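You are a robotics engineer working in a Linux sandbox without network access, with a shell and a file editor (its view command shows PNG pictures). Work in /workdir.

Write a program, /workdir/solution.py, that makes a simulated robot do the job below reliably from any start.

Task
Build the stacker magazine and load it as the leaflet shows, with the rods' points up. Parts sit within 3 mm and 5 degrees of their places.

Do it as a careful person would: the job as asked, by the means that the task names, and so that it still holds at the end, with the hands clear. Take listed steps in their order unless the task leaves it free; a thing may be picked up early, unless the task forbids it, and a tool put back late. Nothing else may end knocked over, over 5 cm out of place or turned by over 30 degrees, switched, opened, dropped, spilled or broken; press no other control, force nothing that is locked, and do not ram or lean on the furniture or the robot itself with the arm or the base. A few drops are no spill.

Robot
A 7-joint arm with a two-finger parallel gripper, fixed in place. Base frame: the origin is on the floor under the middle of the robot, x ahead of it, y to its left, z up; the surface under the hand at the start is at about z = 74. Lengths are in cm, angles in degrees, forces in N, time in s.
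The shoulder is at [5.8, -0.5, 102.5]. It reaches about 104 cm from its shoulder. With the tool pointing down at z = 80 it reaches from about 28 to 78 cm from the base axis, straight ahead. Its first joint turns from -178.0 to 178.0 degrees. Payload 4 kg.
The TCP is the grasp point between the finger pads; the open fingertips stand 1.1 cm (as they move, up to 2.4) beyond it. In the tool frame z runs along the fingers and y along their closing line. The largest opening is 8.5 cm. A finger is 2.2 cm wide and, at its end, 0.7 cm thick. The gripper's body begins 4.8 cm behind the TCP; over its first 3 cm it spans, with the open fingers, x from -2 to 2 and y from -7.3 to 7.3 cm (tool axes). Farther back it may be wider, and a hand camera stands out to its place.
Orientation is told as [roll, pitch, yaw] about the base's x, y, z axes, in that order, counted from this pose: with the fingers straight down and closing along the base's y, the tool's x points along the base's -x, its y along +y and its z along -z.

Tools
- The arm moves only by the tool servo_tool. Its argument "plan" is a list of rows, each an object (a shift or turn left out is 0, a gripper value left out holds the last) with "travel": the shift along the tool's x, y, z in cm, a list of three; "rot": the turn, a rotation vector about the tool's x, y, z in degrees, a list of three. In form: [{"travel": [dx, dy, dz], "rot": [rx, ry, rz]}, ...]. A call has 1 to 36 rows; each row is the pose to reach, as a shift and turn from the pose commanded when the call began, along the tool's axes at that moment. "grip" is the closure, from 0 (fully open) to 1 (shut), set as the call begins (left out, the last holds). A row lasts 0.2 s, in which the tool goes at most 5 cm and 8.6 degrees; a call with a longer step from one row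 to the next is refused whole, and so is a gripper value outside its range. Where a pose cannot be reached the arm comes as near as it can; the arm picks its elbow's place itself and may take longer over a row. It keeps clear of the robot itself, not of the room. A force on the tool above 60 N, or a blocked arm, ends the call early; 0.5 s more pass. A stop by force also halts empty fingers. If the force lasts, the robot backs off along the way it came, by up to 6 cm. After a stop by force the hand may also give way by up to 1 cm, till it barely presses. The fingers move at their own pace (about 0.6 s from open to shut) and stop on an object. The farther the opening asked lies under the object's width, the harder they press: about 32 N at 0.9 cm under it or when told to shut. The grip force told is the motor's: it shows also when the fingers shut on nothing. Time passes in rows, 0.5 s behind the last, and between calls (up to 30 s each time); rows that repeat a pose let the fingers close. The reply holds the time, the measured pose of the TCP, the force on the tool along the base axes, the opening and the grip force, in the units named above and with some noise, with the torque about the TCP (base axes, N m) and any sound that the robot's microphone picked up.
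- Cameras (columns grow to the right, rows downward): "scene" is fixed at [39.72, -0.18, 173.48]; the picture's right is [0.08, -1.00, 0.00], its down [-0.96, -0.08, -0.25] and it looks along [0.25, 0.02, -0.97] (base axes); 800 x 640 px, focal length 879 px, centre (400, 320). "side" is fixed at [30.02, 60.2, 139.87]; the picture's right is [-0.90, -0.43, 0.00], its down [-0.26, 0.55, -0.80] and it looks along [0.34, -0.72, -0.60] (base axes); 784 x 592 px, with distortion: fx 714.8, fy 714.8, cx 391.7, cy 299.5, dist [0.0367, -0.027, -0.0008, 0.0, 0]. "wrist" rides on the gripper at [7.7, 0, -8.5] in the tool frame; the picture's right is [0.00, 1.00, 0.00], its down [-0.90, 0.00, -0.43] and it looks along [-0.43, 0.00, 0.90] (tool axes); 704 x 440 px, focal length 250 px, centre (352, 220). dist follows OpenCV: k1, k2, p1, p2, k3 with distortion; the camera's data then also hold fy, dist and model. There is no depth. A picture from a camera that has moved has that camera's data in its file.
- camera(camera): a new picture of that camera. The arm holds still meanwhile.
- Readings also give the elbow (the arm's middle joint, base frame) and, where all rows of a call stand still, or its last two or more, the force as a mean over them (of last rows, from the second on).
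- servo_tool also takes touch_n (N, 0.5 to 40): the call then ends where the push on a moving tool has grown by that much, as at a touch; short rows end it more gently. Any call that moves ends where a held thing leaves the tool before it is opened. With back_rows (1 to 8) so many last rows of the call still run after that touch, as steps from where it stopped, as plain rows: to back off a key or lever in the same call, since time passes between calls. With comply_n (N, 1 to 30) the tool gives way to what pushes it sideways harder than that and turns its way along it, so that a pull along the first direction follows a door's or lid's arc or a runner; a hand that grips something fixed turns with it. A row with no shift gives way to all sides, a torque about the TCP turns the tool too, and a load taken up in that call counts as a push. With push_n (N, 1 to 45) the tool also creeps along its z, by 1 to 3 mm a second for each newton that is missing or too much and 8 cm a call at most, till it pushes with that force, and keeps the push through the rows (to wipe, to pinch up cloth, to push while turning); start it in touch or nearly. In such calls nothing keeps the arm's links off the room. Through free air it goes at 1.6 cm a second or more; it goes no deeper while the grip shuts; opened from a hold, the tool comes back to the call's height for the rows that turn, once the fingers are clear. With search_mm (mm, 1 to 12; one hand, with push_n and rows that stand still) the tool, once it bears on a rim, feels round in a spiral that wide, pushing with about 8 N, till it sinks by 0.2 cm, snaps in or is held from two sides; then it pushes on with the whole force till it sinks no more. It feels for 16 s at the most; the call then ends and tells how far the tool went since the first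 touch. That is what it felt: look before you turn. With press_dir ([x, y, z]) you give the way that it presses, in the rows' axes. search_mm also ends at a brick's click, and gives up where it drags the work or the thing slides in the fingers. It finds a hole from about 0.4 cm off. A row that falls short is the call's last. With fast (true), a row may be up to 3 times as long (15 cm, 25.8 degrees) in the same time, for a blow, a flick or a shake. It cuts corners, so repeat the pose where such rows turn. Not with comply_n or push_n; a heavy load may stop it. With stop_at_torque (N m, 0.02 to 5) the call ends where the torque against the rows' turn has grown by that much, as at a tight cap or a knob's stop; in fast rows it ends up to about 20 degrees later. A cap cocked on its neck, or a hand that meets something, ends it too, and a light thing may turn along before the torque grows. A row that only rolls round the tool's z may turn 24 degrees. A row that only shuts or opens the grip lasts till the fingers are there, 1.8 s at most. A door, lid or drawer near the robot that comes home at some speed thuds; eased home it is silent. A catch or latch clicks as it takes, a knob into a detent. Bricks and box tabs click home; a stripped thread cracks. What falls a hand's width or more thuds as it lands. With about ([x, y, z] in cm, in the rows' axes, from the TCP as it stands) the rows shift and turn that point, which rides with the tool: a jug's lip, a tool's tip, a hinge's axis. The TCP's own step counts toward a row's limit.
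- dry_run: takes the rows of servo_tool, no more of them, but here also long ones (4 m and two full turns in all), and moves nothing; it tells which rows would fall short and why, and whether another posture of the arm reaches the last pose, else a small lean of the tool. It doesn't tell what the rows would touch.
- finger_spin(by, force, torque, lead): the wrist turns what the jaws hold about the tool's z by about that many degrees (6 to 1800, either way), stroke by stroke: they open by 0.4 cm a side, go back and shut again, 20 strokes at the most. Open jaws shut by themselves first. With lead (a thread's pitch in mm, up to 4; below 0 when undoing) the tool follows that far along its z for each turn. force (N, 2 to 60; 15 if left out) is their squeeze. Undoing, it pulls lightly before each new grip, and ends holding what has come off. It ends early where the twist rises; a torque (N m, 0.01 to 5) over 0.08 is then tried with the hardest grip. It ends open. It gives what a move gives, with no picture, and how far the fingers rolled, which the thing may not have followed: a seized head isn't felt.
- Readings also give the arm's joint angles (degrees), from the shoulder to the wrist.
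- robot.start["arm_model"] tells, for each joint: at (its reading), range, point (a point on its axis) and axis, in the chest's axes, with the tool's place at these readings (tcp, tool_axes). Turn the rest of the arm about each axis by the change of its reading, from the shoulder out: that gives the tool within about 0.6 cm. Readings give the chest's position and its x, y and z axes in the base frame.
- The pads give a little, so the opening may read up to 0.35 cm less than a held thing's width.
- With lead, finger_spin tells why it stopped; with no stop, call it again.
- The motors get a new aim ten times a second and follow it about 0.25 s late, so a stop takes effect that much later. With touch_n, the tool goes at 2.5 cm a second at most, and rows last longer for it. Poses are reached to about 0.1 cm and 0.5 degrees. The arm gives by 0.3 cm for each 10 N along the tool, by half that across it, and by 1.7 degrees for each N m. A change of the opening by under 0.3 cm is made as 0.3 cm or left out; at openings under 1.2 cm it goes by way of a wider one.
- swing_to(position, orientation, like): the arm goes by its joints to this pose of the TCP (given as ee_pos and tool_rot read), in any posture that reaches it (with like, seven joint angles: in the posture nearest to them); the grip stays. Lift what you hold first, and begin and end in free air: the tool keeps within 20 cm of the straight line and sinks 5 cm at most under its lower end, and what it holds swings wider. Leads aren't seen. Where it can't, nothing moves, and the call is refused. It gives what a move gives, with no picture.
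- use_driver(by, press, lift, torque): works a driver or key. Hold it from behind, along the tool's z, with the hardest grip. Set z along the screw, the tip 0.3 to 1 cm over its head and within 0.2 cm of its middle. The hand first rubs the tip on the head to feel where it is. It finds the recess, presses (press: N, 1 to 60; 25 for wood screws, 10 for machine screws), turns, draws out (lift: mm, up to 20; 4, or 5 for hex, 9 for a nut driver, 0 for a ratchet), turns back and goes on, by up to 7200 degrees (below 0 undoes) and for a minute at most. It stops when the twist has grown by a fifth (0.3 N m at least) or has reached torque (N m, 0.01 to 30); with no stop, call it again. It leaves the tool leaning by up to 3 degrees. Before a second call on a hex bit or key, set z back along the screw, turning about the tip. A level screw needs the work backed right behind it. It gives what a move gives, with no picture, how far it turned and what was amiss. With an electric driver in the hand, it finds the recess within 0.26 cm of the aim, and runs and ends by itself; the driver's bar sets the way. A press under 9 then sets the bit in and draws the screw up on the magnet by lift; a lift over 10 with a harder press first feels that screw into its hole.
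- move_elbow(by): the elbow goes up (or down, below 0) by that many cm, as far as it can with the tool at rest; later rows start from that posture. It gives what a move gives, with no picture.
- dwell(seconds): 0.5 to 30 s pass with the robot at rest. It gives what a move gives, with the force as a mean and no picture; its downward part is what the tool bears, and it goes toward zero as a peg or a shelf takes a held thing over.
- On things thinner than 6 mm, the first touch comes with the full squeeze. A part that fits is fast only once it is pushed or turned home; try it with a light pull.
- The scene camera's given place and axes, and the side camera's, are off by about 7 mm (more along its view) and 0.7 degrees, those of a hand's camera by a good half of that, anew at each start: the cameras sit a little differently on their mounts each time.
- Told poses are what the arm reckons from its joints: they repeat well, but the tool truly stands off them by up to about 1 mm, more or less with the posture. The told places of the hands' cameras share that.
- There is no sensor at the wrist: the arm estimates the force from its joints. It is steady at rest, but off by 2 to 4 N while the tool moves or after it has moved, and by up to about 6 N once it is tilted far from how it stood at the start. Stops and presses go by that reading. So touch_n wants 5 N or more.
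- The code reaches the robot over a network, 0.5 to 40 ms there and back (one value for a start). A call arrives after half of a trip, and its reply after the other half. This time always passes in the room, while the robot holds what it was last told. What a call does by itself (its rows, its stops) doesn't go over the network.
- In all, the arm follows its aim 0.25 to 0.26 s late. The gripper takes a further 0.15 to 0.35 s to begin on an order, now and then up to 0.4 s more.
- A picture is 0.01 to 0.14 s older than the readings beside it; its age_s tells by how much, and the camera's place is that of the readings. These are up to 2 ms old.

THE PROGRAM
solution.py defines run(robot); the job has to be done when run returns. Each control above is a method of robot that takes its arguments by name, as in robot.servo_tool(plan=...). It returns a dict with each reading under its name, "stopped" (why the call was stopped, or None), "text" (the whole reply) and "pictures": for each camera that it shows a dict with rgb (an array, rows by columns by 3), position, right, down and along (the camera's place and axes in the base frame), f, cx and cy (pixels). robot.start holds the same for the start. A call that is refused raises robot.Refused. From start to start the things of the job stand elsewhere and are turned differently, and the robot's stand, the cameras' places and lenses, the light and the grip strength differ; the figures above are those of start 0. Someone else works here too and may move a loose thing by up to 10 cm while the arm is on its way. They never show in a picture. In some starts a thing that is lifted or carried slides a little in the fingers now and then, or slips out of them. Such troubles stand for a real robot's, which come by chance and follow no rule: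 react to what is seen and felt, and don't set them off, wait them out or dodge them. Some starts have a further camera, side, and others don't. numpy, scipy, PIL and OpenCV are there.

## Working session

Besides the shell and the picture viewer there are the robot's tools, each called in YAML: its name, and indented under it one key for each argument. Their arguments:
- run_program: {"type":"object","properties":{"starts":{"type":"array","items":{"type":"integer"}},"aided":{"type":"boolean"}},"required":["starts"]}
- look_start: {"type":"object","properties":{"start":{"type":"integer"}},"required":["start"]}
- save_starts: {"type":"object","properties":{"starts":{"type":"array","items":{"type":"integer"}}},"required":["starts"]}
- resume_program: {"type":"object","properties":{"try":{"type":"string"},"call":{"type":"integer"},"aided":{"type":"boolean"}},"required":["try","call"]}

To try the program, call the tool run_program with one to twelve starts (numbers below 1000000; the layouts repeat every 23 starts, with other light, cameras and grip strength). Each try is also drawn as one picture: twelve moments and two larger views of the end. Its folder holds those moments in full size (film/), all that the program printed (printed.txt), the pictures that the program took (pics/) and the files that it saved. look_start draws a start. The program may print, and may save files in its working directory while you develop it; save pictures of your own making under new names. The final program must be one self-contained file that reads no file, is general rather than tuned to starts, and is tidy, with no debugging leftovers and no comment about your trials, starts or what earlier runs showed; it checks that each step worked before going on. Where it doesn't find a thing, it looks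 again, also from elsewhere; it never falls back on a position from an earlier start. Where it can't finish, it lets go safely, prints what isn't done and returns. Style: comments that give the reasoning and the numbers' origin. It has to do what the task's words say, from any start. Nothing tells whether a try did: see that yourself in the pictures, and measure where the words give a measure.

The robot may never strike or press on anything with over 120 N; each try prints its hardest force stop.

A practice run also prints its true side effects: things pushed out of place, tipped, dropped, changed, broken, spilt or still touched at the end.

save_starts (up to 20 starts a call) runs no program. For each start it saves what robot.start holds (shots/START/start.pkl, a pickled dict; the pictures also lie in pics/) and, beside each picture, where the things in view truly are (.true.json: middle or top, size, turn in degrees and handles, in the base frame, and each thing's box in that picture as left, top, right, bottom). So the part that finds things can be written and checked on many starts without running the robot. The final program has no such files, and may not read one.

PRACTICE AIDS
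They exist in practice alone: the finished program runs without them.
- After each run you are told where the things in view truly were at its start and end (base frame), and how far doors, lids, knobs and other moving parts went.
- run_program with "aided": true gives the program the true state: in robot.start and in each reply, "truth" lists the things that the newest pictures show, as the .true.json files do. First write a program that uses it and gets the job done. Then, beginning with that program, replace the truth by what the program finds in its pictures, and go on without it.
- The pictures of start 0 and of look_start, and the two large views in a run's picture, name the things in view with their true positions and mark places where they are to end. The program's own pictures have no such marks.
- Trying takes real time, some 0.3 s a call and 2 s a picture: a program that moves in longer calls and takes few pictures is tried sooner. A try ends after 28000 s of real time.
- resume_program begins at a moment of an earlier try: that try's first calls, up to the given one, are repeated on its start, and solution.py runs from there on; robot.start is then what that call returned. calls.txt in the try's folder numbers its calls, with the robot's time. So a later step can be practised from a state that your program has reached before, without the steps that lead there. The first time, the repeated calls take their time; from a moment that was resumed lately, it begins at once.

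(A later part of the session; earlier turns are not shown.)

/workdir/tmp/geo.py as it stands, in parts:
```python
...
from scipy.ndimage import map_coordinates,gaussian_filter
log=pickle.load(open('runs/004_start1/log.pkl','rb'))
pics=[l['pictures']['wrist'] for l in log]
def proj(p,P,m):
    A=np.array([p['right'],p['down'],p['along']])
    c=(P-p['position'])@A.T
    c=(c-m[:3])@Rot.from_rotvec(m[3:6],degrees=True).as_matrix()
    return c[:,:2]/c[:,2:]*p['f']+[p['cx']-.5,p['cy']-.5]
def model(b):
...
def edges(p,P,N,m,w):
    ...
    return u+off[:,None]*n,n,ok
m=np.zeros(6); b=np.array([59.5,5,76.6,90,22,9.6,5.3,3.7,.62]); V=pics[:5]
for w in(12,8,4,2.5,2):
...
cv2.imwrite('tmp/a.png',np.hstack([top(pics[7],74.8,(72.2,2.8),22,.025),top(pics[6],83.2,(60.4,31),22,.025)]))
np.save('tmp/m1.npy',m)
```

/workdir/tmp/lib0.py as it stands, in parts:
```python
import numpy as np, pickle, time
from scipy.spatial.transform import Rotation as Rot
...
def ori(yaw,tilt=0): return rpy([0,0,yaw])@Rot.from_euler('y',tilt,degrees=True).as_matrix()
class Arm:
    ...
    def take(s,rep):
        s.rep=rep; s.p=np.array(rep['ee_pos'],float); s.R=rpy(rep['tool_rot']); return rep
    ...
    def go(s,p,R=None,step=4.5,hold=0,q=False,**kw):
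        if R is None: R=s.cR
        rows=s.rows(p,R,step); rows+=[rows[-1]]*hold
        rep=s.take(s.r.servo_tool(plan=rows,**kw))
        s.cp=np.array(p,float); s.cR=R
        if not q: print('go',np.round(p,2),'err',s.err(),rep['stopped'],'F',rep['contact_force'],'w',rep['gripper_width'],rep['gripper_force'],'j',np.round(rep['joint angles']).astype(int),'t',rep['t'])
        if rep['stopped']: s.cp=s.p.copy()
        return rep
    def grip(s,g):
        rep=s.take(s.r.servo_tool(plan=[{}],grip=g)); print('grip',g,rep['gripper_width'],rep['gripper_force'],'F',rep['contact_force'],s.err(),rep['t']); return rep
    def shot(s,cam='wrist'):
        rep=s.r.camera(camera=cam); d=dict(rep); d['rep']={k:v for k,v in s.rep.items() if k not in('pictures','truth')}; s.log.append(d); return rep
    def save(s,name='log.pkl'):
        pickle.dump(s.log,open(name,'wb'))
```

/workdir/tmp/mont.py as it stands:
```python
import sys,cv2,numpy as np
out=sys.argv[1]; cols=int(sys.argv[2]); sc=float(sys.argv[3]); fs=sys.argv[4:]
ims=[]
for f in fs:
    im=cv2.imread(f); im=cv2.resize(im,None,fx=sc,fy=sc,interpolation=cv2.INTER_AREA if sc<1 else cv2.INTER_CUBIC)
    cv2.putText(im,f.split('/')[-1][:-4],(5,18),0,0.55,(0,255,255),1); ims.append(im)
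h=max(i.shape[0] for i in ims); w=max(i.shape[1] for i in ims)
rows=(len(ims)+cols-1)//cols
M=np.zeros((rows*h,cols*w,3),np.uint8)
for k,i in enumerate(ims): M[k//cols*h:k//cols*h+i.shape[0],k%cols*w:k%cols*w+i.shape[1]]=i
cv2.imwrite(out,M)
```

run_program:
  starts: [1]

```text
start 1: the program ran to its end; ended at 58 s after 72 calls; force stops 0; side effects: none; picture: runs/005_start1/film.png
truly, at the start (base frame, cm): guide rod middle [59.0, 36.0, 78.9], turned -101.0 degrees; guide rod middle [58.1, 31.5, 78.9], turned -101.0 degrees; guide rod middle [57.2, 27.0, 78.9], turned -101.0 degrees; guide rod middle [63.7, 35.1, 78.9], turned -101.0 degrees; guide rod middle [62.8, 30.6, 78.9], turned -101.0 degrees; guide rod middle [61.9, 26.0, 78.9], turned -101.0 degrees; lift plate middle [72.2, 2.8, 74.4], turned -78.0 degrees; sawn slug middle [42.4, -13.8, 75.0], turned -49.0 degrees; sawn slug middle [41.6, -25.6, 75.0], turned 93.0 degrees; spacer disc middle [60.9, -18.7, 75.6], turned -101.0 degrees; sawn slug middle [51.5, -15.3, 75.0], turned 45.0 degrees; sawn slug middle [72.8, -18.6, 75.0], turned 24.0 degrees; spacer disc middle [59.3, -27.0, 75.6], turned -101.0 degrees; pad rest middle [60.1, -22.9, 74.6], turned -101.0 degrees; plate rest middle [47.5, 5.0, 74.6], turned -90.0 degrees; magazine base middle [59.5, 5.0, 75.3], turned -90.0 degrees
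truly, at the end (base frame, cm): guide rod middle [59.0, 36.0, 78.9], turned -101.0 degrees; guide rod middle [58.1, 31.5, 78.9], turned -101.0 degrees; guide rod middle [57.2, 27.0, 78.9], turned -101.0 degrees; guide rod middle [63.7, 35.1, 78.9], turned -101.0 degrees; guide rod middle [62.8, 30.6, 78.9], turned -101.0 degrees; guide rod middle [61.9, 26.0, 78.9], turned -101.0 degrees; lift plate middle [72.2, 2.8, 74.4], turned -78.0 degrees; sawn slug middle [42.4, -13.8, 75.0], turned -49.0 degrees; sawn slug middle [41.6, -25.6, 75.0], turned 93.0 degrees; spacer disc middle [60.9, -18.7, 75.6], turned -101.0 degrees; sawn slug middle [51.5, -15.3, 75.0], turned 45.0 degrees; sawn slug middle [72.8, -18.6, 75.0], turned 24.0 degrees; spacer disc middle [59.3, -27.0, 75.6], turned -101.0 degrees; magazine base middle [59.5, 5.0, 75.3], turned -90.0 degrees; plate rest middle [47.5, 5.0, 74.6], turned -90.0 degrees; rod block middle [60.5, 31.0, 75.5], turned -101.0 degrees
  90.  ] err [0.07 0.01 0.02] [0. 0. 0.] None F [0.5, 0.7, -0.3] w 8.51 0.0 j [ 1 38 -7 80  5 62 -9] t 39.4
go [59.06  5.   90.  ] err [0.03 0.   0.04] [0. 0. 0.] None F [0.4, 1.5, 0.6] w 8.51 0.1 j [ 1 38 -7 80  5 62 -9] t 40.1
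go [59.03  5.   90.  ] err [0.05 0.01 0.  ] [0. 0. 0.] None F [0.0, 1.5, 0.8] w 8.51 0.0 j [ 1 38 -7 80  5 62 -9] t 40.8
go [59.  5. 90.] err [0.08 0.01 0.  ] [-0.1  0.   0. ] None F [0.0, 1.5, 0.8] w 8.51 0.2 j [ 1 38 -7 80  5 62 -9] t 41.5
go [59.    5.05 90.  ] err [-0.03  0.02  0.  ] [0. 0. 0.] None F [0.3, 1.3, 0.7] w 8.51 0.1 j [ 1 38 -7 81  5 62 -9] t 42.3
go [59.   5.1 90. ] err [-0.03 -0.04  0.  ] [0. 0. 0.] None F [0.4, 1.4, 0.7] w 8.51 0.1 j [ 1 38 -7 81  5 62 -9] t 43.0
go [59.    5.15 90.  ] err [ 0.03 -0.01  0.01] [-0.1  0.   0. ] None F [-0.5, 0.4, 1.4] w 8.51 0.0 j [ 1 38 -7 81  5 62 -9] t 43.7
go [59.   5.1 90. ] err [0.03 0.03 0.01] [0. 0. 0.] None F [-0.4, 0.3, 1.4] w 8.51 0.0 j [ 1 38 -7 81  5 62 -9] t 44.5
go [59.    5.05 90.  ] err [-0.01 -0.02  0.  ] [0. 0. 0.] None F [0.1, 0.5, 0.2] w 8.51 0.1 j [ 1 38 -7 81  5 62 -9] t 45.2
go [59.  5. 90.] err [-0.01  0.04  0.01] [0. 0. 0.] None F [0.1, 0.6, 0.2] w 8.51 0.0 j [ 1 38 -7 81  5 62 -9] t 45.9
go [59.   5.  89.5] err [ 0.08  0.03 -0.01] [-0.1  0.   0. ] None F [0.1, -0.7, 2.2] w 8.51 0.1 j [ 1 38 -7 81  5 61 -9] t 46.6
go [59.  5. 89.] err [-0.07  0.   -0.03] [-0.1  0.   0. ] None F [1.1, -0.2, 3.2] w 8.51 0.1 j [ 1 38 -7 82  5 60 -9] t 47.3
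go [59.   5.  88.5] err [ 0.02  0.03 -0.02] [-0.1  0.1  0. ] None F [0.6, 1.6, 1.5] w 8.51 0.0 j [ 1 39 -7 82  5 60 -9] t 48.1
go [59.   5.  86.5] err [-0.01  0.    0.05] [-0.1  0.   0. ] None F [0.7, 1.7, 1.0] w 8.51 0.1 j [  1  40  -7  83   6  57 -10] t 48.8
go [59.   5.  84.5] err [0.03 0.03 0.06] [-0.1  0.   0. ] None F [0.2, 1.2, -0.2] w 8.51 0.1 j [  1  42  -7  84   6  54 -10] t 49.5
go [59.   5.  87.5] err [-0.03  0.04  0.01] [0. 0. 0.] None F [0.6, 1.7, -1.7] w 8.51 0.0 j [ 1 39 -7 83  5 58 -9] t 50.2
grip 0.2 6.81 0.0 F [0.7, 1.7, -1.4] [-0.03  0.05  0.02] [ 0.  -0.1  0. ] 51.4
grip 0.33 5.73 0.1 F [0.7, 1.7, -1.4] [-0.03  0.05  0.02] [ 0.  -0.1  0. ] 52.5
grip 0.41 4.99 0.1 F [0.6, 1.6, -1.4] [-0.03  0.05  0.02] [0. 0. 0.] 53.7
grip 0.6 3.4 0.1 F [0.6, 1.7, -1.4] [-0.03  0.05  0.02] [0. 0. 0.] 54.8
grip 0.7 2.53 0.0 F [1.1, 1.2, -0.4] [-0.01  0.01 -0.06] [0. 0. 0.] 56.0
grip 0.86 1.2 0.0 F [1.1, 1.3, -0.3] [-0.01  0.01 -0.05] [0. 0. 0.] 57.2
grip 1.0 0.0 27.5 F [1.1, 1.3, -0.4] [-0.01  0.01 -0.05] [0. 0. 0.] 58.3
```

```bash
cd /workdir; head -28 runs/005_start1/printed.txt | cut -c1-170; cat > tmp/geo2.py <<'E'
import sys
exec(open('tmp/geo.py').read().split("m=np.zeros(6)")[0].replace('runs/004_start1',sys.argv[1]))
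m=np.load('tmp/m1.npy'); b=np.array([59.5,5,76.6,90,22,9.6,5.2,3.6,.62]); V=pics[:12]
for w in(10,6,4,2.5,2):
    P,N,k=model(b); E=[edges(p,P,N,m,w) for p in V]
    def res(x,split=False):
        P,N,k=model(x[6:]); o=[((proj(p,P,x[:6])-e)*n).sum(1)[ok&((k==0)|(w<5))] for p,(e,n,ok) in zip(V,E)]
        return o if split else np.concatenate(o+[(x[10:12]-[22,9.6])*(100 if w>5 else .1)])
    s=least_squares(res,np.r_[m,b],loss='soft_l1',f_scale=.3); m=s.x[:6]; b=s.x[6:]
print(w,m.round(3),b.round(3),[(len(o),round(float(np.median(abs(o))),2)) for o in res(s.x,True)])
for p in V:
    P,N,k=model(b); e,n,ok=edges(p,P,N,m,3)
    f=lambda x:((proj(p,model(np.r_[x,b[4:]])[0],m)-e)*n).sum(1)[ok]
    s=least_squares(f,b[:4],loss='soft_l1',f_scale=.3); print(s.x.round(3),np.median(abs(s.fun)).round(3))
np.save('tmp/m2.npy',m)
E
python3 tmp/geo2.py runs/005_start1
```

```text
go [52  5 96] err [0.05 0.07 0.  ] [-0.3  0.1  0.1] None F [0.4, 0.2, -0.7] w 8.51 0.0 j [ 15  25  13  90  -6  65 -91] t 3.0
go [59.5  8.  84. ] err [ 0.01  0.04 -0.01] [-0.3  0.2 -0.1] None F [0.2, -1.5, 1.1] w 8.51 0.1 j [ 15  43  12  83 -10  55 -91] t 4.3
   dwell [ 0.    0.03 -0.02] [-0.2  0.1 -0.1]
go [51.5  8.  86. ] err [-0.01  0.01  0.03] [-0.2 -0.2 -0.1] None F [1.7, -1.8, 0.9] w 8.51 0.0 j [ 18  33  12 100  -9  48 -92] t 6.3
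   dwell [-0.01  0.01 -0.05] [-0.2  0.1 -0.1]
go [67.5  8.  86. ] err [-0.06 -0.01 -0.15] [ 0.   0.4 -0.1] None F [0.7, -1.8, -2.8] w 8.51 0.1 j [ 13  52  13  61 -11  69 -91] t 8.6
   dwell [ 0.01 -0.01 -0.01] [ 0.1 -0.  -0.1]
go [57.5  7.  84. ] err [0.02 0.08 0.05] [-0.14 -0.28 -0.1 ] None F [-0.9, 1.3, 1.6] w 8.51 0.0 j [  8  40   0  88   0  51 -53] t 11.4
   dwell [0.05 0.06 0.  ] [-0.14 -0.14 -0.2 ]
go [56.5  5.  84. ] err [0.02 0.07 0.02] [-0.3 -0.2 -0. ] None F [2.7, -1.8, 1.4] w 8.51 0.1 j [ -1  40 -11  90  10  50 -14] t 14.2
   dwell [0.02 0.07 0.  ] [-0.3 -0.1 -0.2]
go [56.5 14.  86. ] err [ 0.07 -0.01  0.01] [-0.3 -0.1 -0.2] None F [-0.4, 0.7, -1.5] w 8.51 0.0 j [  9  40 -11  85   9  55 -23] t 16.4
   dwell [0.02 0.   0.  ] [-0.1 -0.1 -0.2]
go [56.5 -4.  86. ] err [ 0.02 -0.06  0.05] [ 0.1 -0.   0. ] None F [-0.5, -0.8, 0.4] w 8.51 0.1 j [-13  38 -13  89  10  54  -3] t 18.8
   dwell [ 0.04 -0.01  0.06] [-0.1  0.  -0.1]
go [59.5  5.  84. ] err [ 0.03 -0.01  0.02] [ 0.09  0.1  -0.07] None F [1.5, -0.5, -0.1] w 8.51 0.1 j [  3  34  -5 107  15  20 -20] t 20.9
   dwell [ 0.03 -0.01  0.04] [0.09 0.1  0.03]
go [51.5  5.  84. ] err [0.04 0.06 0.08] [-0.19 -0.1   0.07] None F [-0.1, -1.3, 0.4] w 8.51 0.2 j [ 2 47 -6 78  2 75 -8] t 23.6
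   dwell [0.05 0.03 0.03] [-0.19  0.    0.07]
go [57.5  3.  84. ] err [0.   0.04 0.06] [-0.07 -0.07 -0.1 ] None F [-0.1, 0.1, 1.2] w 8.51 0.1 j [ -7  42 -17  88  14  52  30] t 26.6
   dwell [-0.02  0.05 -0.03] [-0.07  0.07 -0.2 ]
go [59.5  2.  84. ] err [ 0.04 -0.03 -0.02] [0.  0.1 0. ] None F [-0.1, -1.1, 0.0] w 8.51 0.1 j [-14  46 -28  83  24  57  69] t 29.4
   dwell [ 0.02 -0.01 -0.02] [-0.1  0.  -0.1]
go [59.5  2.  94. ] err [-0.01  0.02  0.06] [ 0.   0.  -0.2] None F [1.9, -0.5, -1.2] w 8.51 0.0 j [-15  39 -31  76  20  70  73] t 31.8
   dwell [0.   0.02 0.01] [-0.1  0.1 -0.2]
go [59  5 90] err [ 0.01 -0.04  0.05] [ 0.   0.  -0.2] None F [1.7, -0.6, 0.1] w 8.51 0.2 j [ 1 38 -7 81  5 62 -9] t 35.7
go [59.03  5.   90.  ] err [ 0.   -0.02  0.03] [0. 0. 0.] None F [1.7, -0.4, 0.4] w 8.51 0.1 j [ 1 38 -7 81  5 62 -9] t 36.5
go [59.06  5.   90.  ] err [-0.03 -0.02  0.04] [0. 0. 0.] None F [1.7, -0.4, 0.3] w 8.51 0.0 j [ 1 38 -7 81  5 62 -9] t 37.2
2 [ 0.18  -0.16   0.501 -0.112  0.855 -0.477] [59.445  5.179 76.652 89.98  21.958  9.573  5.206  3.605  0.635] [(130, 0.4), (134, 0.22), (138, 0.16), (159, 0.18), (195, 0.22), (182, 0.18), (196, 0.24), (100, 0.18), (99, 0.21), (156, 0.2), (127, 0.22), (195, 0.16)]
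[59.42   5.18  76.633 90.008] 0.219
[59.439  5.189 76.688 89.91 ] 0.179
[59.439  5.186 76.644 90.016] 0.152
[59.447  5.188 76.656 90.006] 0.18
[59.459  5.188 76.656 90.019] 0.14
[59.447  5.179 76.645 89.988] 0.169
[59.46   5.179 76.635 90.008] 0.154
[59.437  5.162 76.666 90.016] 0.136
[59.447  5.188 76.667 89.934] 0.157
[59.441  5.169 76.644 89.959] 0.185
[59.438  5.169 76.666 89.946] 0.211
[59.436  5.177 76.659 89.957] 0.162
```

```bash
cd /workdir; cat tmp/lib0.py > solution.py; cat >> solution.py <<'E'
def run(robot):
    a=Arm(robot)
    off=np.array([-.055,.18,0])
    T=lambda n:[np.array(t['centre'])+off for t in robot.start['truth'] if t['name']==n]
    B=np.array([59.445,5.18,76.6])
    G=lambda w:1-w/8.5
    a.go([52,5,96],ori(90),q=1); a.go([59,12,90],ori(180),q=1)
    for w in (0.6,5.0,5.7):
        a.go([59.4,13.5,80],grip=G(w),hold=4,q=1)
        a.go([59.4,13.5,77.5],step=.15,touch_n=6) if w<1 else (a.go([59.4,13.5,80],ori(90),q=1),a.go([59.4,13.5,77.5],step=.15,touch_n=6))
        print('touch',w,a.rep['ee_pos'],a.rep['text'])
        a.go(a.cp+[0,0,2],q=1)
    a.go([59,12,92],ori(180),q=1)
    holes=[B+[i*1.8,j*5.2,0] for j in(-1,0,1) for i in(1,-1)]
    for k,(r,h) in enumerate(zip(sorted(T('guide rod'),key=lambda r:r[1]),holes)):
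        a.go([r[0],r[1],91],ori(180),grip=G(2.8),q=1)
        a.go([r[0],r[1],86.5],q=1)
        if k==0:a.shot()
        a.go([r[0],r[1],81.7],step=1.5,touch_n=8)
        if k==0:a.shot()
        a.grip(1.0)
        if k<2:a.shot()
        a.go([r[0],r[1],85],step=1.5); a.go([r[0],r[1],91.3],q=1)
        if k==0:a.shot()
        a.go([h[0],h[1],91.3],q=1)
        e=[(0,0),(.08,0),(0,.12),(.2,0),(0,0),(0,0)][k]
        h=h+[e[0],e[1],0]
        a.go([h[0],h[1],84.2],hold=1)
        if k in(0,3):a.shot()
        a.go([h[0],h[1],81.2],step=.2,touch_n=8); print('z',a.p,a.rep['text'].split('\n')[0:1])
        if a.p[2]>82.5:
            rep=a.take(robot.servo_tool(plan=[{}]*3,push_n=10,search_mm=5)); print(rep['text']); a.cp=a.p.copy()
        a.grip(G(2.8))
        a.go(a.cp+[0,0,5],q=1); a.go([a.cp[0],a.cp[1],91.3],q=1)
    a.shot(); a.shot('side')
    print([t for t in a.log[-1]['truth'] if t['name']=='guide rod'])
    a.save()
E
```

```text
(no output)
```

run_program:
  starts: [1]
  aided: true

```text
start 1: the program ran to its end; ended at 147 s after 98 calls; force stops 0; side effects: none; picture: runs/006_start1/film.png
truly, at the start (base frame, cm): guide rod middle [59.0, 36.0, 78.9], turned -101.0 degrees; guide rod middle [58.1, 31.5, 78.9], turned -101.0 degrees; guide rod middle [57.2, 27.0, 78.9], turned -101.0 degrees; guide rod middle [63.7, 35.1, 78.9], turned -101.0 degrees; guide rod middle [62.8, 30.6, 78.9], turned -101.0 degrees; guide rod middle [61.9, 26.0, 78.9], turned -101.0 degrees; lift plate middle [72.2, 2.8, 74.4], turned -78.0 degrees; sawn slug middle [42.4, -13.8, 75.0], turned -49.0 degrees; sawn slug middle [41.6, -25.6, 75.0], turned 93.0 degrees; spacer disc middle [60.9, -18.7, 75.6], turned -101.0 degrees; sawn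 slug middle [51.5, -15.3, 75.0], turned 45.0 degrees; sawn slug middle [72.8, -18.6, 75.0], turned 24.0 degrees; spacer disc middle [59.3, -27.0, 75.6], turned -101.0 degrees; pad rest middle [60.1, -22.9, 74.6], turned -101.0 degrees; plate rest middle [47.5, 5.0, 74.6], turned -90.0 degrees; magazine base middle [59.5, 5.0, 75.3], turned -90.0 degrees
truly, at the end (base frame, cm): guide rod middle [57.7, 10.2, 79.1], turned -101.0 degrees; guide rod middle [57.7, 5.0, 79.1], turned -101.0 degrees; guide rod middle [57.7, -0.2, 79.1], turned -102.0 degrees; guide rod middle [61.3, 10.2, 79.1], turned -101.0 degrees; guide rod middle [61.3, 5.0, 79.1], turned -102.0 degrees; guide rod middle [61.3, -0.2, 79.1], turned -101.0 degrees; lift plate middle [72.2, 2.8, 74.4], turned -78.0 degrees; sawn slug middle [42.4, -13.8, 75.0], turned -49.0 degrees; sawn slug middle [41.6, -25.6, 75.0], turned 93.0 degrees; spacer disc middle [60.9, -18.7, 75.6], turned -101.0 degrees; sawn slug middle [51.5, -15.3, 75.0], turned 45.0 degrees; sawn slug middle [72.8, -18.6, 75.0], turned 24.0 degrees; spacer disc middle [59.3, -27.0, 75.6], turned -101.0 degrees; magazine base middle [59.5, 5.0, 75.3], turned -90.0 degrees; plate rest middle [47.5, 5.0, 74.6], turned -90.0 degrees; rod block middle [60.5, 31.1, 75.5], turned -101.0 degrees
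 by as much as was asked; the commanded pose now lies on the row's line, as far along as the tool got F [0.1, 0.5, 0.9] w 1.15 37.1 j [ 10  45  -2  80   3  54 -13] t 120.1
z [61.21 10.48 83.45] ['t: 120.1']
t: 124.0
ee_pos: [61.45, 10.38, 81.65]
tool_rot: [1.2, 1.3, 179.9]
contact_force: [-0.6, -1.1, 1.7]
mean force: [-1.84, -1.3, 5.6]
torque: [0.01, 0.12, -0.14]
gripper_width: 1.15
gripper_force: 36.7
joint angles: [10.5, 46.8, -1.4, 79.9, 3.1, 52.4, -13.5]
elbow: [36.2, 5.1, 131.3]
joints allow a turn about the tool's z of: [200.0, -230.0]
the tool went since the first touch: [0.21, -0.11, -1.8]
chest position: [-0.01, 0.02, 102.47]
chest axes: [[1.0, 0.0, 0.0], [0.0, 1.0, 0.0], [0.0, 0.0, 1.0]]
stopped in row 3: it sank and bears again, or is held from two sides; the commanded pose is now the measured one
grip 0.6705882352941177 2.76 0.1 F [0.0, -0.4, 0.9] [ 0.    0.   -0.01] [-1.2  -1.3  -0.11] 125.2
go [58.94 36.18 81.7 ] err [ 0.05  0.   -0.52] [-1.2  -1.2  -0.11] None F [-0.4, -1.1, 0.0] w 2.76 0.1 j [ 35  57  -1  57   2  65 -36] t 133.4
grip 1.0 1.15 37.0 F [-1.5, -0.8, 2.3] [ 0.08  0.02 -0.49] [-1.1  -1.   -0.11] 135.5
go [58.94 36.18 85.  ] err [ 0.01 -0.06 -0.62] [-1.3  -1.2  -0.11] None F [2.1, -0.1, 0.2] w 1.15 36.3 j [ 35  55  -1  56   2  69 -36] t 136.6
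go [57.64 10.38 84.2 ] err [-0.05  0.02 -0.12] [-1.3  -1.2  -0.11] None F [0.1, 1.3, -0.3] w 1.15 36.8 j [ 12  41  -1  88   2  51 -14] t 140.4
go [57.64 10.38 81.2 ] err [ 0.05 -0.03  0.2 ] [-1.2  -1.2  -0.11] None F [-1.7, -0.1, 6.1] w 1.15 37.2 j [ 12  43  -1  88   2  48 -14] t 143.9
z [57.7  10.35 81.4 ] ['t: 143.9']
grip 0.6705882352941177 2.76 0.1 F [-0.3, 0.1, 0.6] [ 0.04 -0.04  0.19] [-1.2  -1.2  -0.11] 145.4
[{'name': 'guide rod', 'centre': [57.7, 10.2, 79.1], 'size': [1.2, 1.2, 8.6], 'yaw': -101.0, 'tilt': 0, 'foot_top_z': [74.8, 83.4]}, {'name': 'guide rod', 'centre': [57.7, 5.0, 79.1], 'size': [1.2, 1.2, 8.6], 'yaw': -101.0, 'tilt': 0, 'foot_top_z': [74.8, 83.4]}, {'name': 'guide rod', 'centre': [57.7, -0.2, 79.1], 'size': [1.2, 1.2, 8.6], 'yaw': -102.0, 'tilt': 0, 'foot_top_z': [74.8, 83.4]}, {'name': 'guide rod', 'centre': [61.3, 10.2, 79.1], 'size': [1.2, 1.2, 8.6], 'yaw': -101.0, 'tilt': 0, 'foot_top_z': [74.8, 83.4]}, {'name': 'guide rod', 'centre': [61.3, 5.0, 79.1], 'size': [1.2, 1.2, 8.6], 'yaw': -102.0, 'tilt': 0, 'foot_top_z': [74.8, 83.4]}, {'name': 'guide rod', 'centre': [61.3, -0.2, 79.1], 'size': [1.2, 1.2, 8.6], 'yaw': -101.0, 'tilt': 0, 'foot_top_z': [74.8, 83.4]}]
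```

```bash
cd /workdir; grep -E '^(go|grip|touch|z |stopped|the tool)' runs/006_start1/printed.txt | sed 's/the push on the tool//' | cut -c1-250 | head -60; cd runs/006_start1/pics; ls | grep png | tr '\n' ' '
```

```text
go [59.4 13.5 77.5] err [0.04 0.02 1.63] [ 0.   0.2 -0.1] stopped in row 9: the force on the tool changed by as much as was asked; the commanded pose now lies on the row's line, as far along as the tool got F [-0.1, -0.6, -0.8] w 0.6 0.0 j [ 10  49  
touch 0.6 [59.44, 13.52, 79.13] t: 10.2
gripper_width: 0.6
gripper_force: 0.0
stopped in row 9: the force on the tool changed by as much as was asked; the commanded pose now lies on the row's line, as far along as the tool got
go [59.4 13.5 77.5] err [ 0.05 -0.02  1.29] [ 0.1 -0.  -0.1] stopped in row 13: the force on the tool changed by as much as was asked; the commanded pose now lies on the row's line, as far along as the tool got F [0.9, -0.4, 1.3] w 5.04 0.0 j [ 23  4
touch 5.0 [59.45, 13.48, 78.79] t: 18.4
gripper_width: 5.04
gripper_force: 0.0
stopped in row 13: the force on the tool changed by as much as was asked; the commanded pose now lies on the row's line, as far along as the tool got
go [59.4 13.5 77.5] err [0.   0.01 1.17] [ 0.1 -0.  -0.1] stopped in row 12: the force on the tool changed by as much as was asked; the commanded pose now lies on the row's line, as far along as the tool got F [-0.1, -1.0, 2.7] w 5.73 0.0 j [ 23  49 
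touch 5.7 [59.4, 13.51, 78.67] t: 24.3
gripper_width: 5.73
gripper_force: 0.0
stopped in row 12: the force on the tool changed by as much as was asked; the commanded pose now lies on the row's line, as far along as the tool got
go [61.84 26.18 81.7 ] err [-0.13 -0.02 -0.08] [-0.1  0.  -0.1] None F [0.0, -0.7, 0.0] w 2.83 0.1 j [ 23  54  -4  64   4  62 -27] t 32.8
grip 1.0 1.15 36.6 F [-0.2, -1.3, -0.4] [-0.13 -0.03  0.03] [-0.1  0.  -0.1] 33.9
go [61.84 26.18 85.  ] err [-0.09  0.01  0.02] [-0.1  0.  -0.1] None F [0.5, 0.5, -1.5] w 1.15 37.0 j [ 23  52  -4  62   3  66 -27] t 35.1
go [ 6.124e+01 -2.000e-02  8.420e+01] err [-0.09  0.01 -0.02] [-0.1 -0.1 -0.1] None F [1.1, -0.3, -1.9] w 1.15 37.1 j [-2 44 -3 80  3 56 -2] t 38.9
go [ 6.124e+01 -2.000e-02  8.120e+01] err [-0.09 -0.12  0.71] [-0.4  0.2 -0.1] stopped in row 14: the force on the tool changed by as much as was asked; the commanded pose now lies on the row's line, as far along as the tool got F [-0.7, 0.3, 1.6] w 
z [61.16 -0.14 81.91] ['t: 42.3']
grip 0.6705882352941177 2.76 0.0 F [0.5, 1.7, 0.5] [ 0.05  0.09 -0.01] [-0.  -0.1 -0.1] 43.6
go [57.14 27.18 81.7 ] err [-0.01  0.07 -0.07] [ 0.   0.  -0.1] None F [1.9, 1.6, 0.1] w 2.76 0.0 j [ 26  49  -4  74   4  56 -31] t 50.5
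grip 1.0 1.15 36.9 F [1.1, 0.1, 1.1] [ 0.02  0.   -0.05] [-0.1  0.  -0.1] 51.8
go [57.14 27.18 85.  ] err [ 0.    0.14 -0.01] [ 0.1 -0.  -0.1] None F [1.2, 0.9, -0.4] w 1.15 36.1 j [ 26  47  -4  73   4  60 -31] t 53.0
go [ 5.772e+01 -2.000e-02  8.420e+01] err [-0.04  0.09  0.04] [-0.  -0.1 -0.1] None F [-0.5, 1.5, 1.4] w 1.15 36.8 j [-3 40 -5 88  4 52 -3] t 56.9
go [ 5.772e+01 -2.000e-02  8.120e+01] err [-0.04  0.11  2.45] [ 0.   0.  -0.1] stopped in row 6: the force on the tool changed by as much as was asked; the commanded pose now lies on the row's line, as far along as the tool got F [-1.5, 0.3, 2.5] w 1
z [57.69  0.09 83.65] ['t: 58.8']
gripper_width: 1.15
gripper_force: 36.7
the tool went since the first touch: [-0.17, -0.21, -1.81]
stopped in row 3: it sank and bears again, or is held from two sides; the commanded pose is now the measured one
grip 0.6705882352941177 2.76 0.0 F [1.1, 2.3, 0.4] [-0.02  0.   -0.01] [-0.7  -0.9  -0.31] 64.5
go [62.74 30.78 81.7 ] err [ 0.12 -0.03 -0.36] [-0.7  -0.9  -0.31] None F [-0.1, -0.3, 0.6] w 2.76 0.1 j [ 28  58  -3  56   4  66 -31] t 71.2
grip 1.0 1.15 36.9 F [0.2, -0.6, 0.8] [ 0.14 -0.04 -0.35] [-0.7  -0.9  -0.31] 72.3
go [62.74 30.78 85.  ] err [ 0.05  0.   -0.32] [-0.7  -0.9  -0.31] None F [1.5, -1.6, -1.3] w 1.15 36.5 j [ 28  56  -3  54   4  70 -31] t 73.4
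go [61.24  5.3  84.2 ] err [-0.02  0.02  0.01] [-0.7  -0.9  -0.31] None F [-0.7, 0.9, -1.3] w 1.15 36.5 j [ 3 44 -4 80  5 55 -9] t 77.2
go [61.24  5.3  81.2 ] err [0.01 0.   2.14] [-0.7  -0.9  -0.31] stopped in row 8: the force on the tool changed by as much as was asked; the commanded pose now lies on the row's line, as far along as the tool got F [-1.0, 0.7, 0.6] w 1.15 37.1 j [ 4 
z [61.25  5.3  83.34] ['t: 79.2']
gripper_width: 1.15
gripper_force: 37.5
the tool went since the first touch: [0.06, -0.22, -1.81]
stopped in row 3: it sank and bears again, or is held from two sides; the commanded pose is now the measured one
grip 0.6705882352941177 2.76 0.2 F [0.6, 1.1, -1.8] [-0.01  0.    0.  ] [-0.7  -1.5  -0.31] 85.3
go [58.04 31.68 81.7 ] err [ 0.12  0.05 -0.3 ] [-0.7  -1.5  -0.31] None F [1.9, -0.6, 1.7] w 2.76 0.1 j [ 30  53  -3  68   4  59 -35] t 93.6
grip 1.0 1.15 37.0 F [1.4, -1.3, 3.7] [ 0.13  0.03 -0.3 ] [-0.7  -1.5  -0.31] 95.4
go [58.04 31.68 85.  ] err [ 0.06  0.06 -0.36] [-0.7  -1.5  -0.31] None F [1.6, 0.6, -1.1] w 1.15 36.8 j [ 30  50  -3  66   4  63 -35] t 96.6
go [57.85  5.18 84.2 ] err [-0.06  0.01 -0.09] [-0.7  -1.5  -0.31] None F [0.0, 1.9, -1.4] w 1.15 37.2 j [ 4 40 -3 89  4 50 -9] t 100.3
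go [57.85  5.18 81.2 ] err [ 0.02 -0.05  0.42] [-1.   -1.3  -0.31] stopped in row 15: the force on the tool changed by as much as was asked; the commanded pose now lies on the row's line, as far along as the tool got F [-0.2, 1.3, 0.9] w 1.15 37.2 j 
z [57.87  5.13 81.62] ['t: 104.0']
grip 0.6705882352941177 2.76 0.1 F [1.3, 0.4, -0.4] [ 0.01  0.06 -0.03] [-0.6  -1.6  -0.31] 105.1
go [63.64 35.28 81.7 ] err [ 0.14  0.07 -0.23] [-0.6  -1.5  -0.31] None F [1.9, 2.2, 1.1] w 2.76 0.2 j [ 32  62  -1  45   3  71 -33] t 112.0
grip 1.0 1.15 36.6 F [1.6, 0.7, 1.5] [ 0.15  0.03 -0.22] [-0.61 -1.5  -0.41] 113.2
go [63.64 35.28 85.  ] err [ 0.02  0.09 -0.25] [-0.61 -1.5  -0.41] None F [1.3, -1.3, 1.8] w 1.15 36.5 j [ 32  60  -1  43   2  75 -33] t 114.3
go [61.24 10.38 84.2 ] err [-0.09  0.09  0.  ] [-0.61 -1.5  -0.41] None F [-0.4, 0.8, -1.3] w 1.15 36.8 j [ 10  44  -2  80   3  55 -13] t 118.0
go [61.24 10.38 81.2 ] err [-0.03  0.1   2.25] [-0.6  -1.5  -0.31] stopped in row 8: the force on the tool changed by as much as was asked; the commanded pose now lies on the row's line, as far along as the tool got F [0.1, 0.5, 0.9] w 1.15 37.1 j [ 
z [61.21 10.48 83.45] ['t: 120.1']
gripper_width: 1.15
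gripper_force: 36.7
the tool went since the first touch: [0.21, -0.11, -1.8]
000_scene.png 000_side.png 000_wrist.png 022_wrist.png 024_wrist.png 026_wrist.png 030_wrist.png 033_wrist.png 044_wrist.png 082_wrist.png 119_wrist.png 120_side.png 
```

```bash
cd /workdir; P=runs/006_start1/pics; python3 tmp/mont.py tmp/a.png 2 1.2 $P/022_wrist.png $P/024_wrist.png $P/030_wrist.png $P/033_wrist.png $P/082_wrist.png $P/119_wrist.png
```

```text
(no output)
```

View /workdir/tmp/a.png

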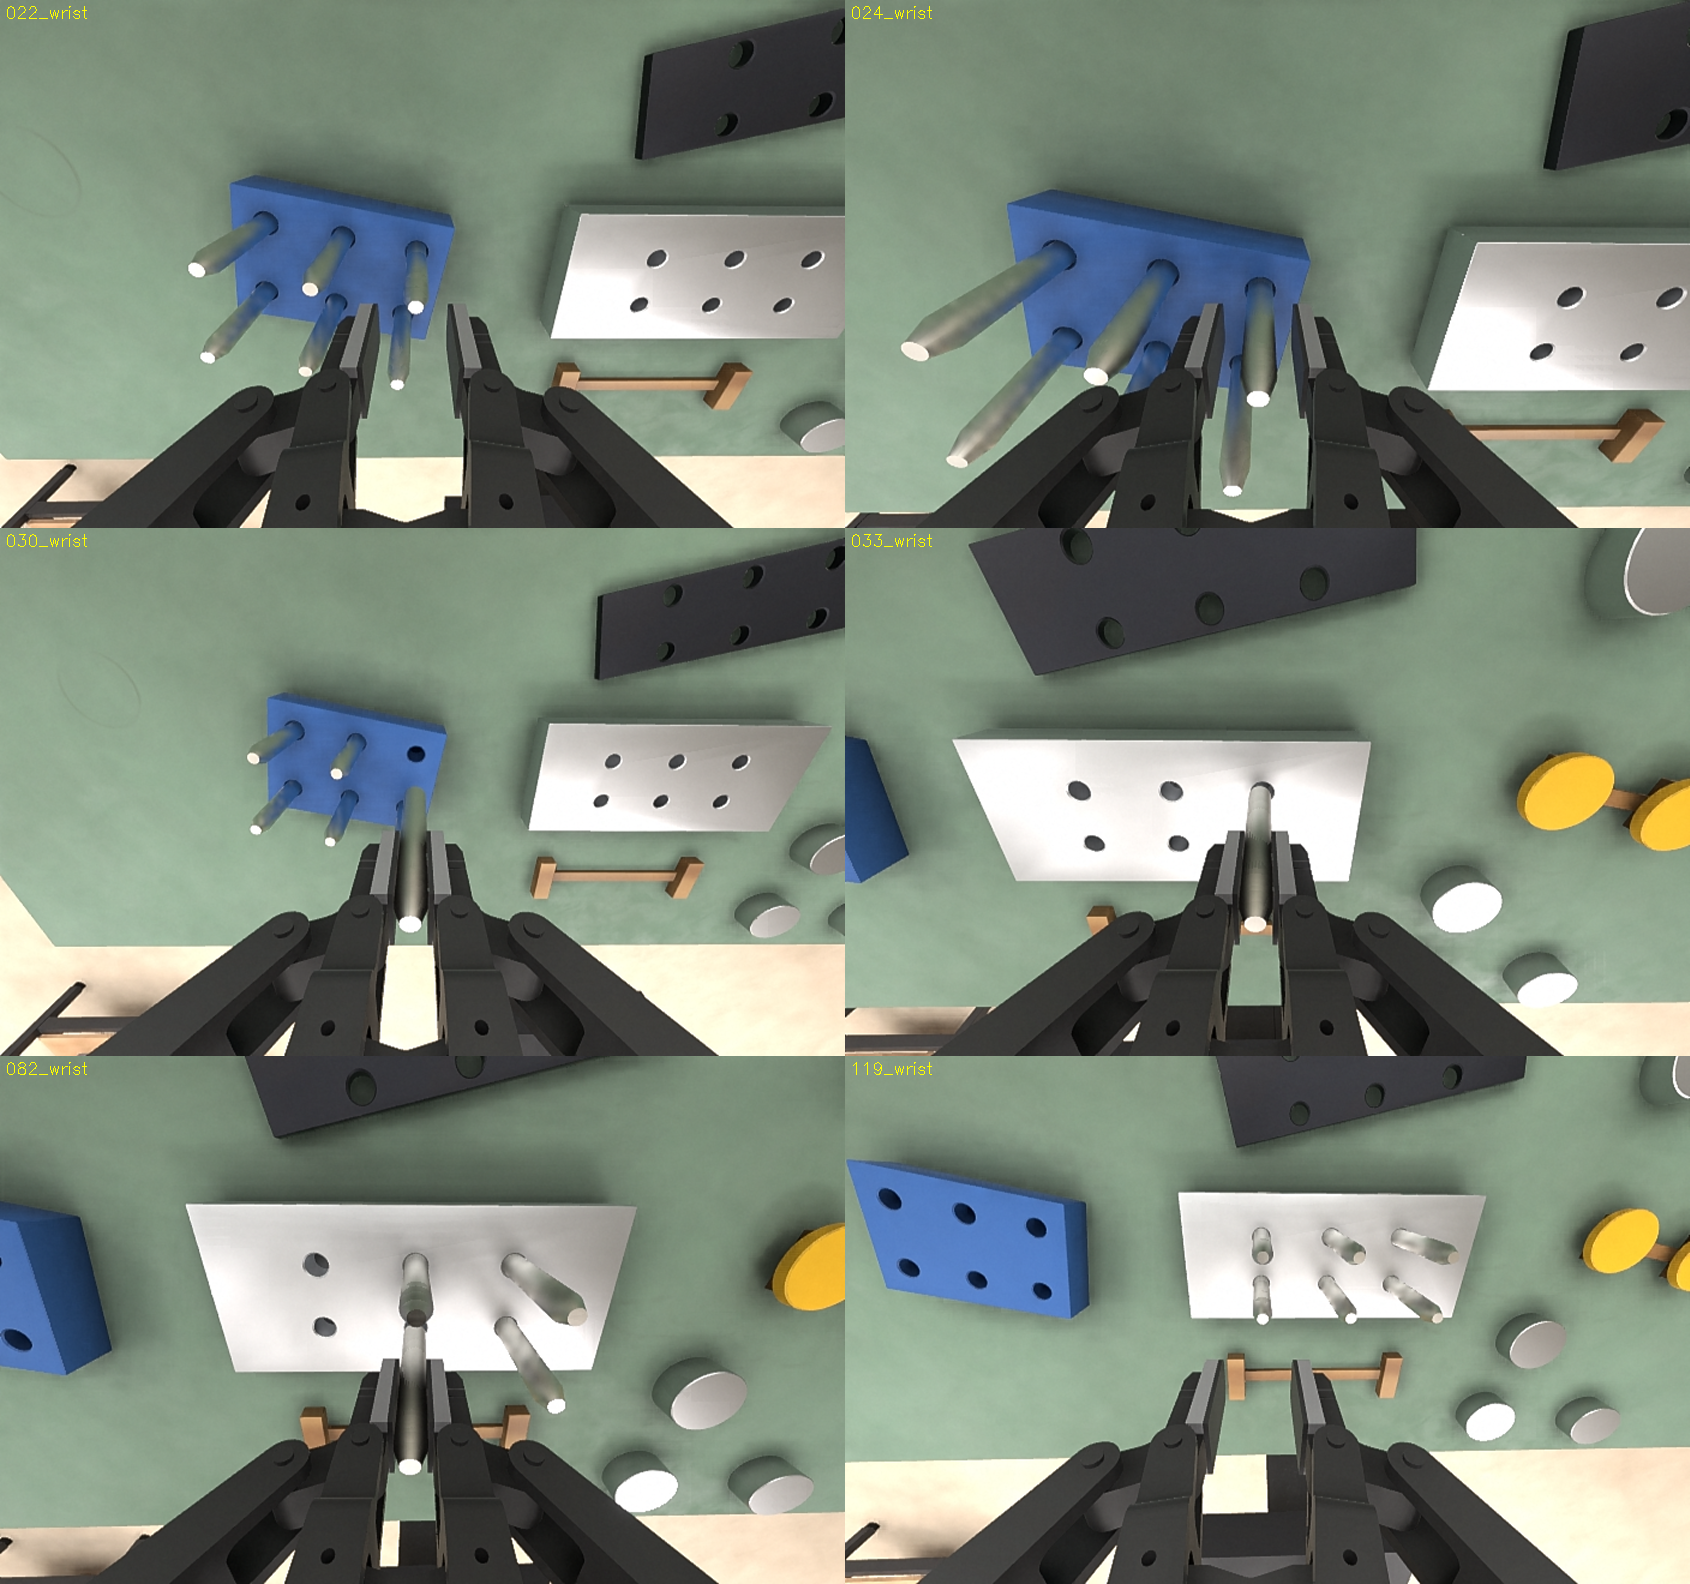

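```bash
cd /workdir; sed -i "s/if not q: print('go',np.round(p,2),'err',s.err(),rep\['stopped'\],/if not q: print('go',np.round(p,2),'err',s.err(),(rep['stopped'] or '')[:40],/; s/^import numpy as np, pickle, time/import numpy as np, pickle, time\nnp.set_printoptions(suppress=True)/" tmp/lib0.py; cat tmp/lib0.py > solution.py; cat >> solution.py <<'E'
def run(robot):
    robot.start.update(robot.dwell(seconds=.5))
    a=Arm(robot)
    off=np.array([-.055,.18,0])
    tr=robot.camera(camera='scene')['truth']
    T=lambda n:[np.array(t['centre'])+off for t in tr if t['name']==n]
    B=np.array([59.445,5.18,76.65])
    G=lambda w:1-w/8.5
    p=T('lift plate')[0]
    a.go([p[0],p[1],88],ori(102),grip=0,q=1); a.shot()
    a.go([p[0],p[1],79],grip=G(7.2),q=1); a.shot()
    a.go([p[0],p[1],76.25],step=.5,touch_n=8,hold=3); print(robot.dwell(seconds=1)['text'].split('\n')[3:6])
    a.grip(1); a.shot()
    a.go([p[0],p[1],80],step=1); print(robot.dwell(seconds=1)['text'].split('\n')[3:6]); a.shot()
    a.go([p[0],p[1],86.5],q=1); a.go([B[0],B[1],86.5],ori(90),hold=2); a.shot()
    a.go([B[0],B[1],78.5],step=.25,touch_n=10); print(a.p); a.shot(); a.shot('side')
    a.grip(G(6.8)); a.go(a.cp+[0,0,9]); a.shot()
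    S=T('sawn slug'); D=T('spacer disc')
    for k,(s,top,th) in enumerate([(S[0],79.4,2),(S[1],79.4,2),(D[0],80.2,.8),(D[1],80.2,.8),(S[2],82.2,2),(S[3],82.2,2)]):
        depth=1.2 if th==2 else .7
        z=76.05-depth+2.14
        a.go([s[0],s[1],88],ori(180),q=1,grip=G(6.8)); a.go([s[0],s[1],81],q=1)
        if k in(0,2):a.shot()
        a.go([s[0],s[1],z],step=.5,touch_n=8); a.grip(1)
        a.go([s[0],s[1],81],step=1.5); 
        if k in(0,2):a.shot()
        a.go([s[0],s[1],88],q=1); h=B+[0,2.6*(1 if k%2 else -1),0]
        a.go([h[0],h[1],88],ori(90),q=1); a.go([h[0],h[1],84+th-depth+2.14],hold=1)
        if k in(0,2,4):a.shot()
        a.go([h[0],h[1],top-depth+2.14-.3],step=.25,touch_n=10); print('   expected',top+.05-depth+2.14,a.p)
        a.grip(G(6)); a.go([a.cp[0],a.cp[1],88],step=2)
        if k in(0,2):a.shot()
    a.shot(); a.shot('side')
    a.save()
E
```

```text
(no output)
```

resume_program:
  try: "runs/006_start1"
  call: 96
  aided: true

```text
start 1: the program ran to its end; ended at 305 s after 99 calls; force stops 0; side effects: none; picture: runs/007_start1/film.png
truly, at the start (base frame, cm): guide rod middle [59.0, 36.0, 78.9], turned -101.0 degrees; guide rod middle [58.1, 31.5, 78.9], turned -101.0 degrees; guide rod middle [57.2, 27.0, 78.9], turned -101.0 degrees; guide rod middle [63.7, 35.1, 78.9], turned -101.0 degrees; guide rod middle [62.8, 30.6, 78.9], turned -101.0 degrees; guide rod middle [61.9, 26.0, 78.9], turned -101.0 degrees; lift plate middle [72.2, 2.8, 74.4], turned -78.0 degrees; sawn slug middle [42.4, -13.8, 75.0], turned -49.0 degrees; sawn slug middle [41.6, -25.6, 75.0], turned 93.0 degrees; spacer disc middle [60.9, -18.7, 75.6], turned -101.0 degrees; sawn slug middle [51.5, -15.3, 75.0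], turned 45.0 degrees; sawn slug middle [72.8, -18.6, 75.0], turned 24.0 degrees; spacer disc middle [59.3, -27.0, 75.6], turned -101.0 degrees; pad rest middle [60.1, -22.9, 74.6], turned -101.0 degrees; plate rest middle [47.5, 5.0, 74.6], turned -90.0 degrees; magazine base middle [59.5, 5.0, 75.3], turned -90.0 degrees
truly, at the end (base frame, cm): guide rod middle [57.7, 10.2, 79.1], turned -101.0 degrees; guide rod middle [57.7, 5.0, 79.1], turned -101.0 degrees; guide rod middle [57.7, -0.2, 79.1], turned -102.0 degrees; guide rod middle [61.3, 10.2, 79.1], turned -101.0 degrees; guide rod middle [61.3, 5.0, 79.1], turned -101.0 degrees; guide rod middle [61.3, -0.2, 79.1], turned -101.0 degrees; lift plate middle [59.5, 5.0, 77.0], turned -90.0 degrees; sawn slug middle [59.4, 2.4, 78.4], turned -139.0 degrees; sawn slug middle [59.4, 7.6, 78.4], turned 3.0 degrees; spacer disc middle [59.5, 2.4, 79.8], turned 170.0 degrees; sawn slug middle [59.4, 2.3, 81.2], turned -45.0 degrees; sawn slug middle [59.4, 7.6, 81.2], turned -66.0 degrees; spacer disc middle [59.4, 7.6, 79.8], turned 170.0 degrees; magazine base middle [59.5, 5.0, 75.3], turned -90.0 degrees; plate rest middle [47.5, 5.0, 74.6], turned -90.0 degrees; rod block middle [60.5, 31.1, 75.5], turned -101.0 degrees
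.02] [ 0.1 -0.  -0.2] 248.7
go [ 59.24 -26.82  81.  ] err [-0.1  -0.06 -0.03] [ 0.2 -0.  -0.2]  F [0.4, -0.5, -0.4] w 4.99 37.0 j [-28  52  -1  70   1  58  26] t 249.8
go [59.44  7.78 86.24] err [-0.04  0.02  0.01] [-0.2 -0.1  0. ]  F [-0.1, 0.1, 0.2] w 4.99 35.8 j [ 21  42  22  83 -16  59 -86] t 256.2
go [59.44  7.78 81.34] err [-0.02  0.01  0.34] [-0.1  0.1 -0. ]  F [-1.9, -0.5, 7.6] w 4.99 37.6 j [ 20  46  20  85 -18  53 -84] t 260.7
   expected 81.69 [59.42  7.79 81.68]
grip 0.2941176470588235 6.05 0.1 F [0.1, 0.2, 0.6] [-0.05  0.01  0.34] [-0.2 -0.1  0. ] 262.3
go [59.44  7.78 88.  ] err [-0.09  0.    0.  ] [-0.1 -0.1  0. ]  F [0.9, 0.4, 1.4] w 6.05 0.1 j [ 21  40  22  82 -16  61 -86] t 263.6
go [ 51.44 -15.12  76.99] err [-0.12  0.   -0.07] [ 0.  -0.1  0.1]  F [2.4, -0.6, -0.3] w 6.83 0.0 j [-19  43  -1 100   1  37  18] t 269.8
grip 1 4.99 37.1 F [2.5, -1.0, -0.4] [-0.13 -0.01 -0.05] [ 0.  -0.1  0.1] 271.4
go [ 51.44 -15.12  81.  ] err [-0.05 -0.01 -0.04] [ 0.  -0.1  0.1]  F [0.9, -0.2, -2.4] w 4.99 36.9 j [-19  39  -1  98   1  42  18] t 272.5
go [59.44  2.58 86.94] err [-0.09 -0.01 -0.03] [ 0.  -0.1  0.1]  F [0.0, 0.5, 0.5] w 4.99 37.0 j [ 15  41  22  84 -17  59 -80] t 277.5
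go [59.44  2.58 82.84] err [-0.05  0.01  0.28] [ 0.  -0.2  0.1]  F [-2.1, -0.3, 6.3] w 4.99 36.9 j [ 15  44  21  86 -18  54 -78] t 281.5
   expected 83.19 [59.4   2.59 83.12]
grip 0.2941176470588235 6.0 0.0 F [-0.8, -0.3, 1.1] [-0.05  0.02  0.29] [ 0.  -0.1  0.1] 283.0
go [59.44  2.58 88.  ] err [-0.12  0.01  0.03] [ 0.  -0.2  0.1]  F [1.8, 2.6, -0.6] w 6.0 0.1 j [ 16  40  22  83 -16  60 -80] t 284.1
go [ 72.74 -18.42  76.99] err [-0.06 -0.08  0.03] [-0.2 -0.2 -0.1]  F [-0.2, 0.0, 1.7] w 6.81 0.2 j [-15  69   2  40  -2  72  16] t 290.3
grip 1 4.97 36.4 F [-0.6, 0.6, 1.3] [-0.04 -0.08  0.05] [-0.3 -0.3 -0.1] 292.1
go [ 72.74 -18.42  81.  ] err [-0.14  0.   -0.07] [ 0.   0.  -0.2]  F [-1.1, -0.6, -1.0] w 4.97 36.4 j [-15  66   2  37  -2  76  16] t 293.2
go [59.44  7.78 86.94] err [-0.05 -0.04 -0.09] [ 0.1  0.1 -0.1]  F [0.0, 0.3, -0.8] w 4.97 36.7 j [ 20  41  22  82 -16  60 -86] t 298.1
go [59.44  7.78 82.84] err [-0.02  0.01  0.35] [ 0.1  0.1 -0.1]  F [0.1, 0.8, 8.5] w 4.97 36.8 j [ 20  44  21  84 -18  55 -85] t 302.0
   expected 83.19 [59.43  7.79 83.19]
grip 0.2941176470588235 5.96 0.0 F [1.1, 0.9, 3.4] [-0.02  0.01  0.36] [ 0.1  0.1 -0.1] 303.6
go [59.44  7.78 88.  ] err [-0.06 -0.01  0.05] [ 0.1 -0.  -0.1]  F [2.7, 0.4, 0.9] w 5.96 0.0 j [ 21  40  22  82 -16  61 -86] t 304.7
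```

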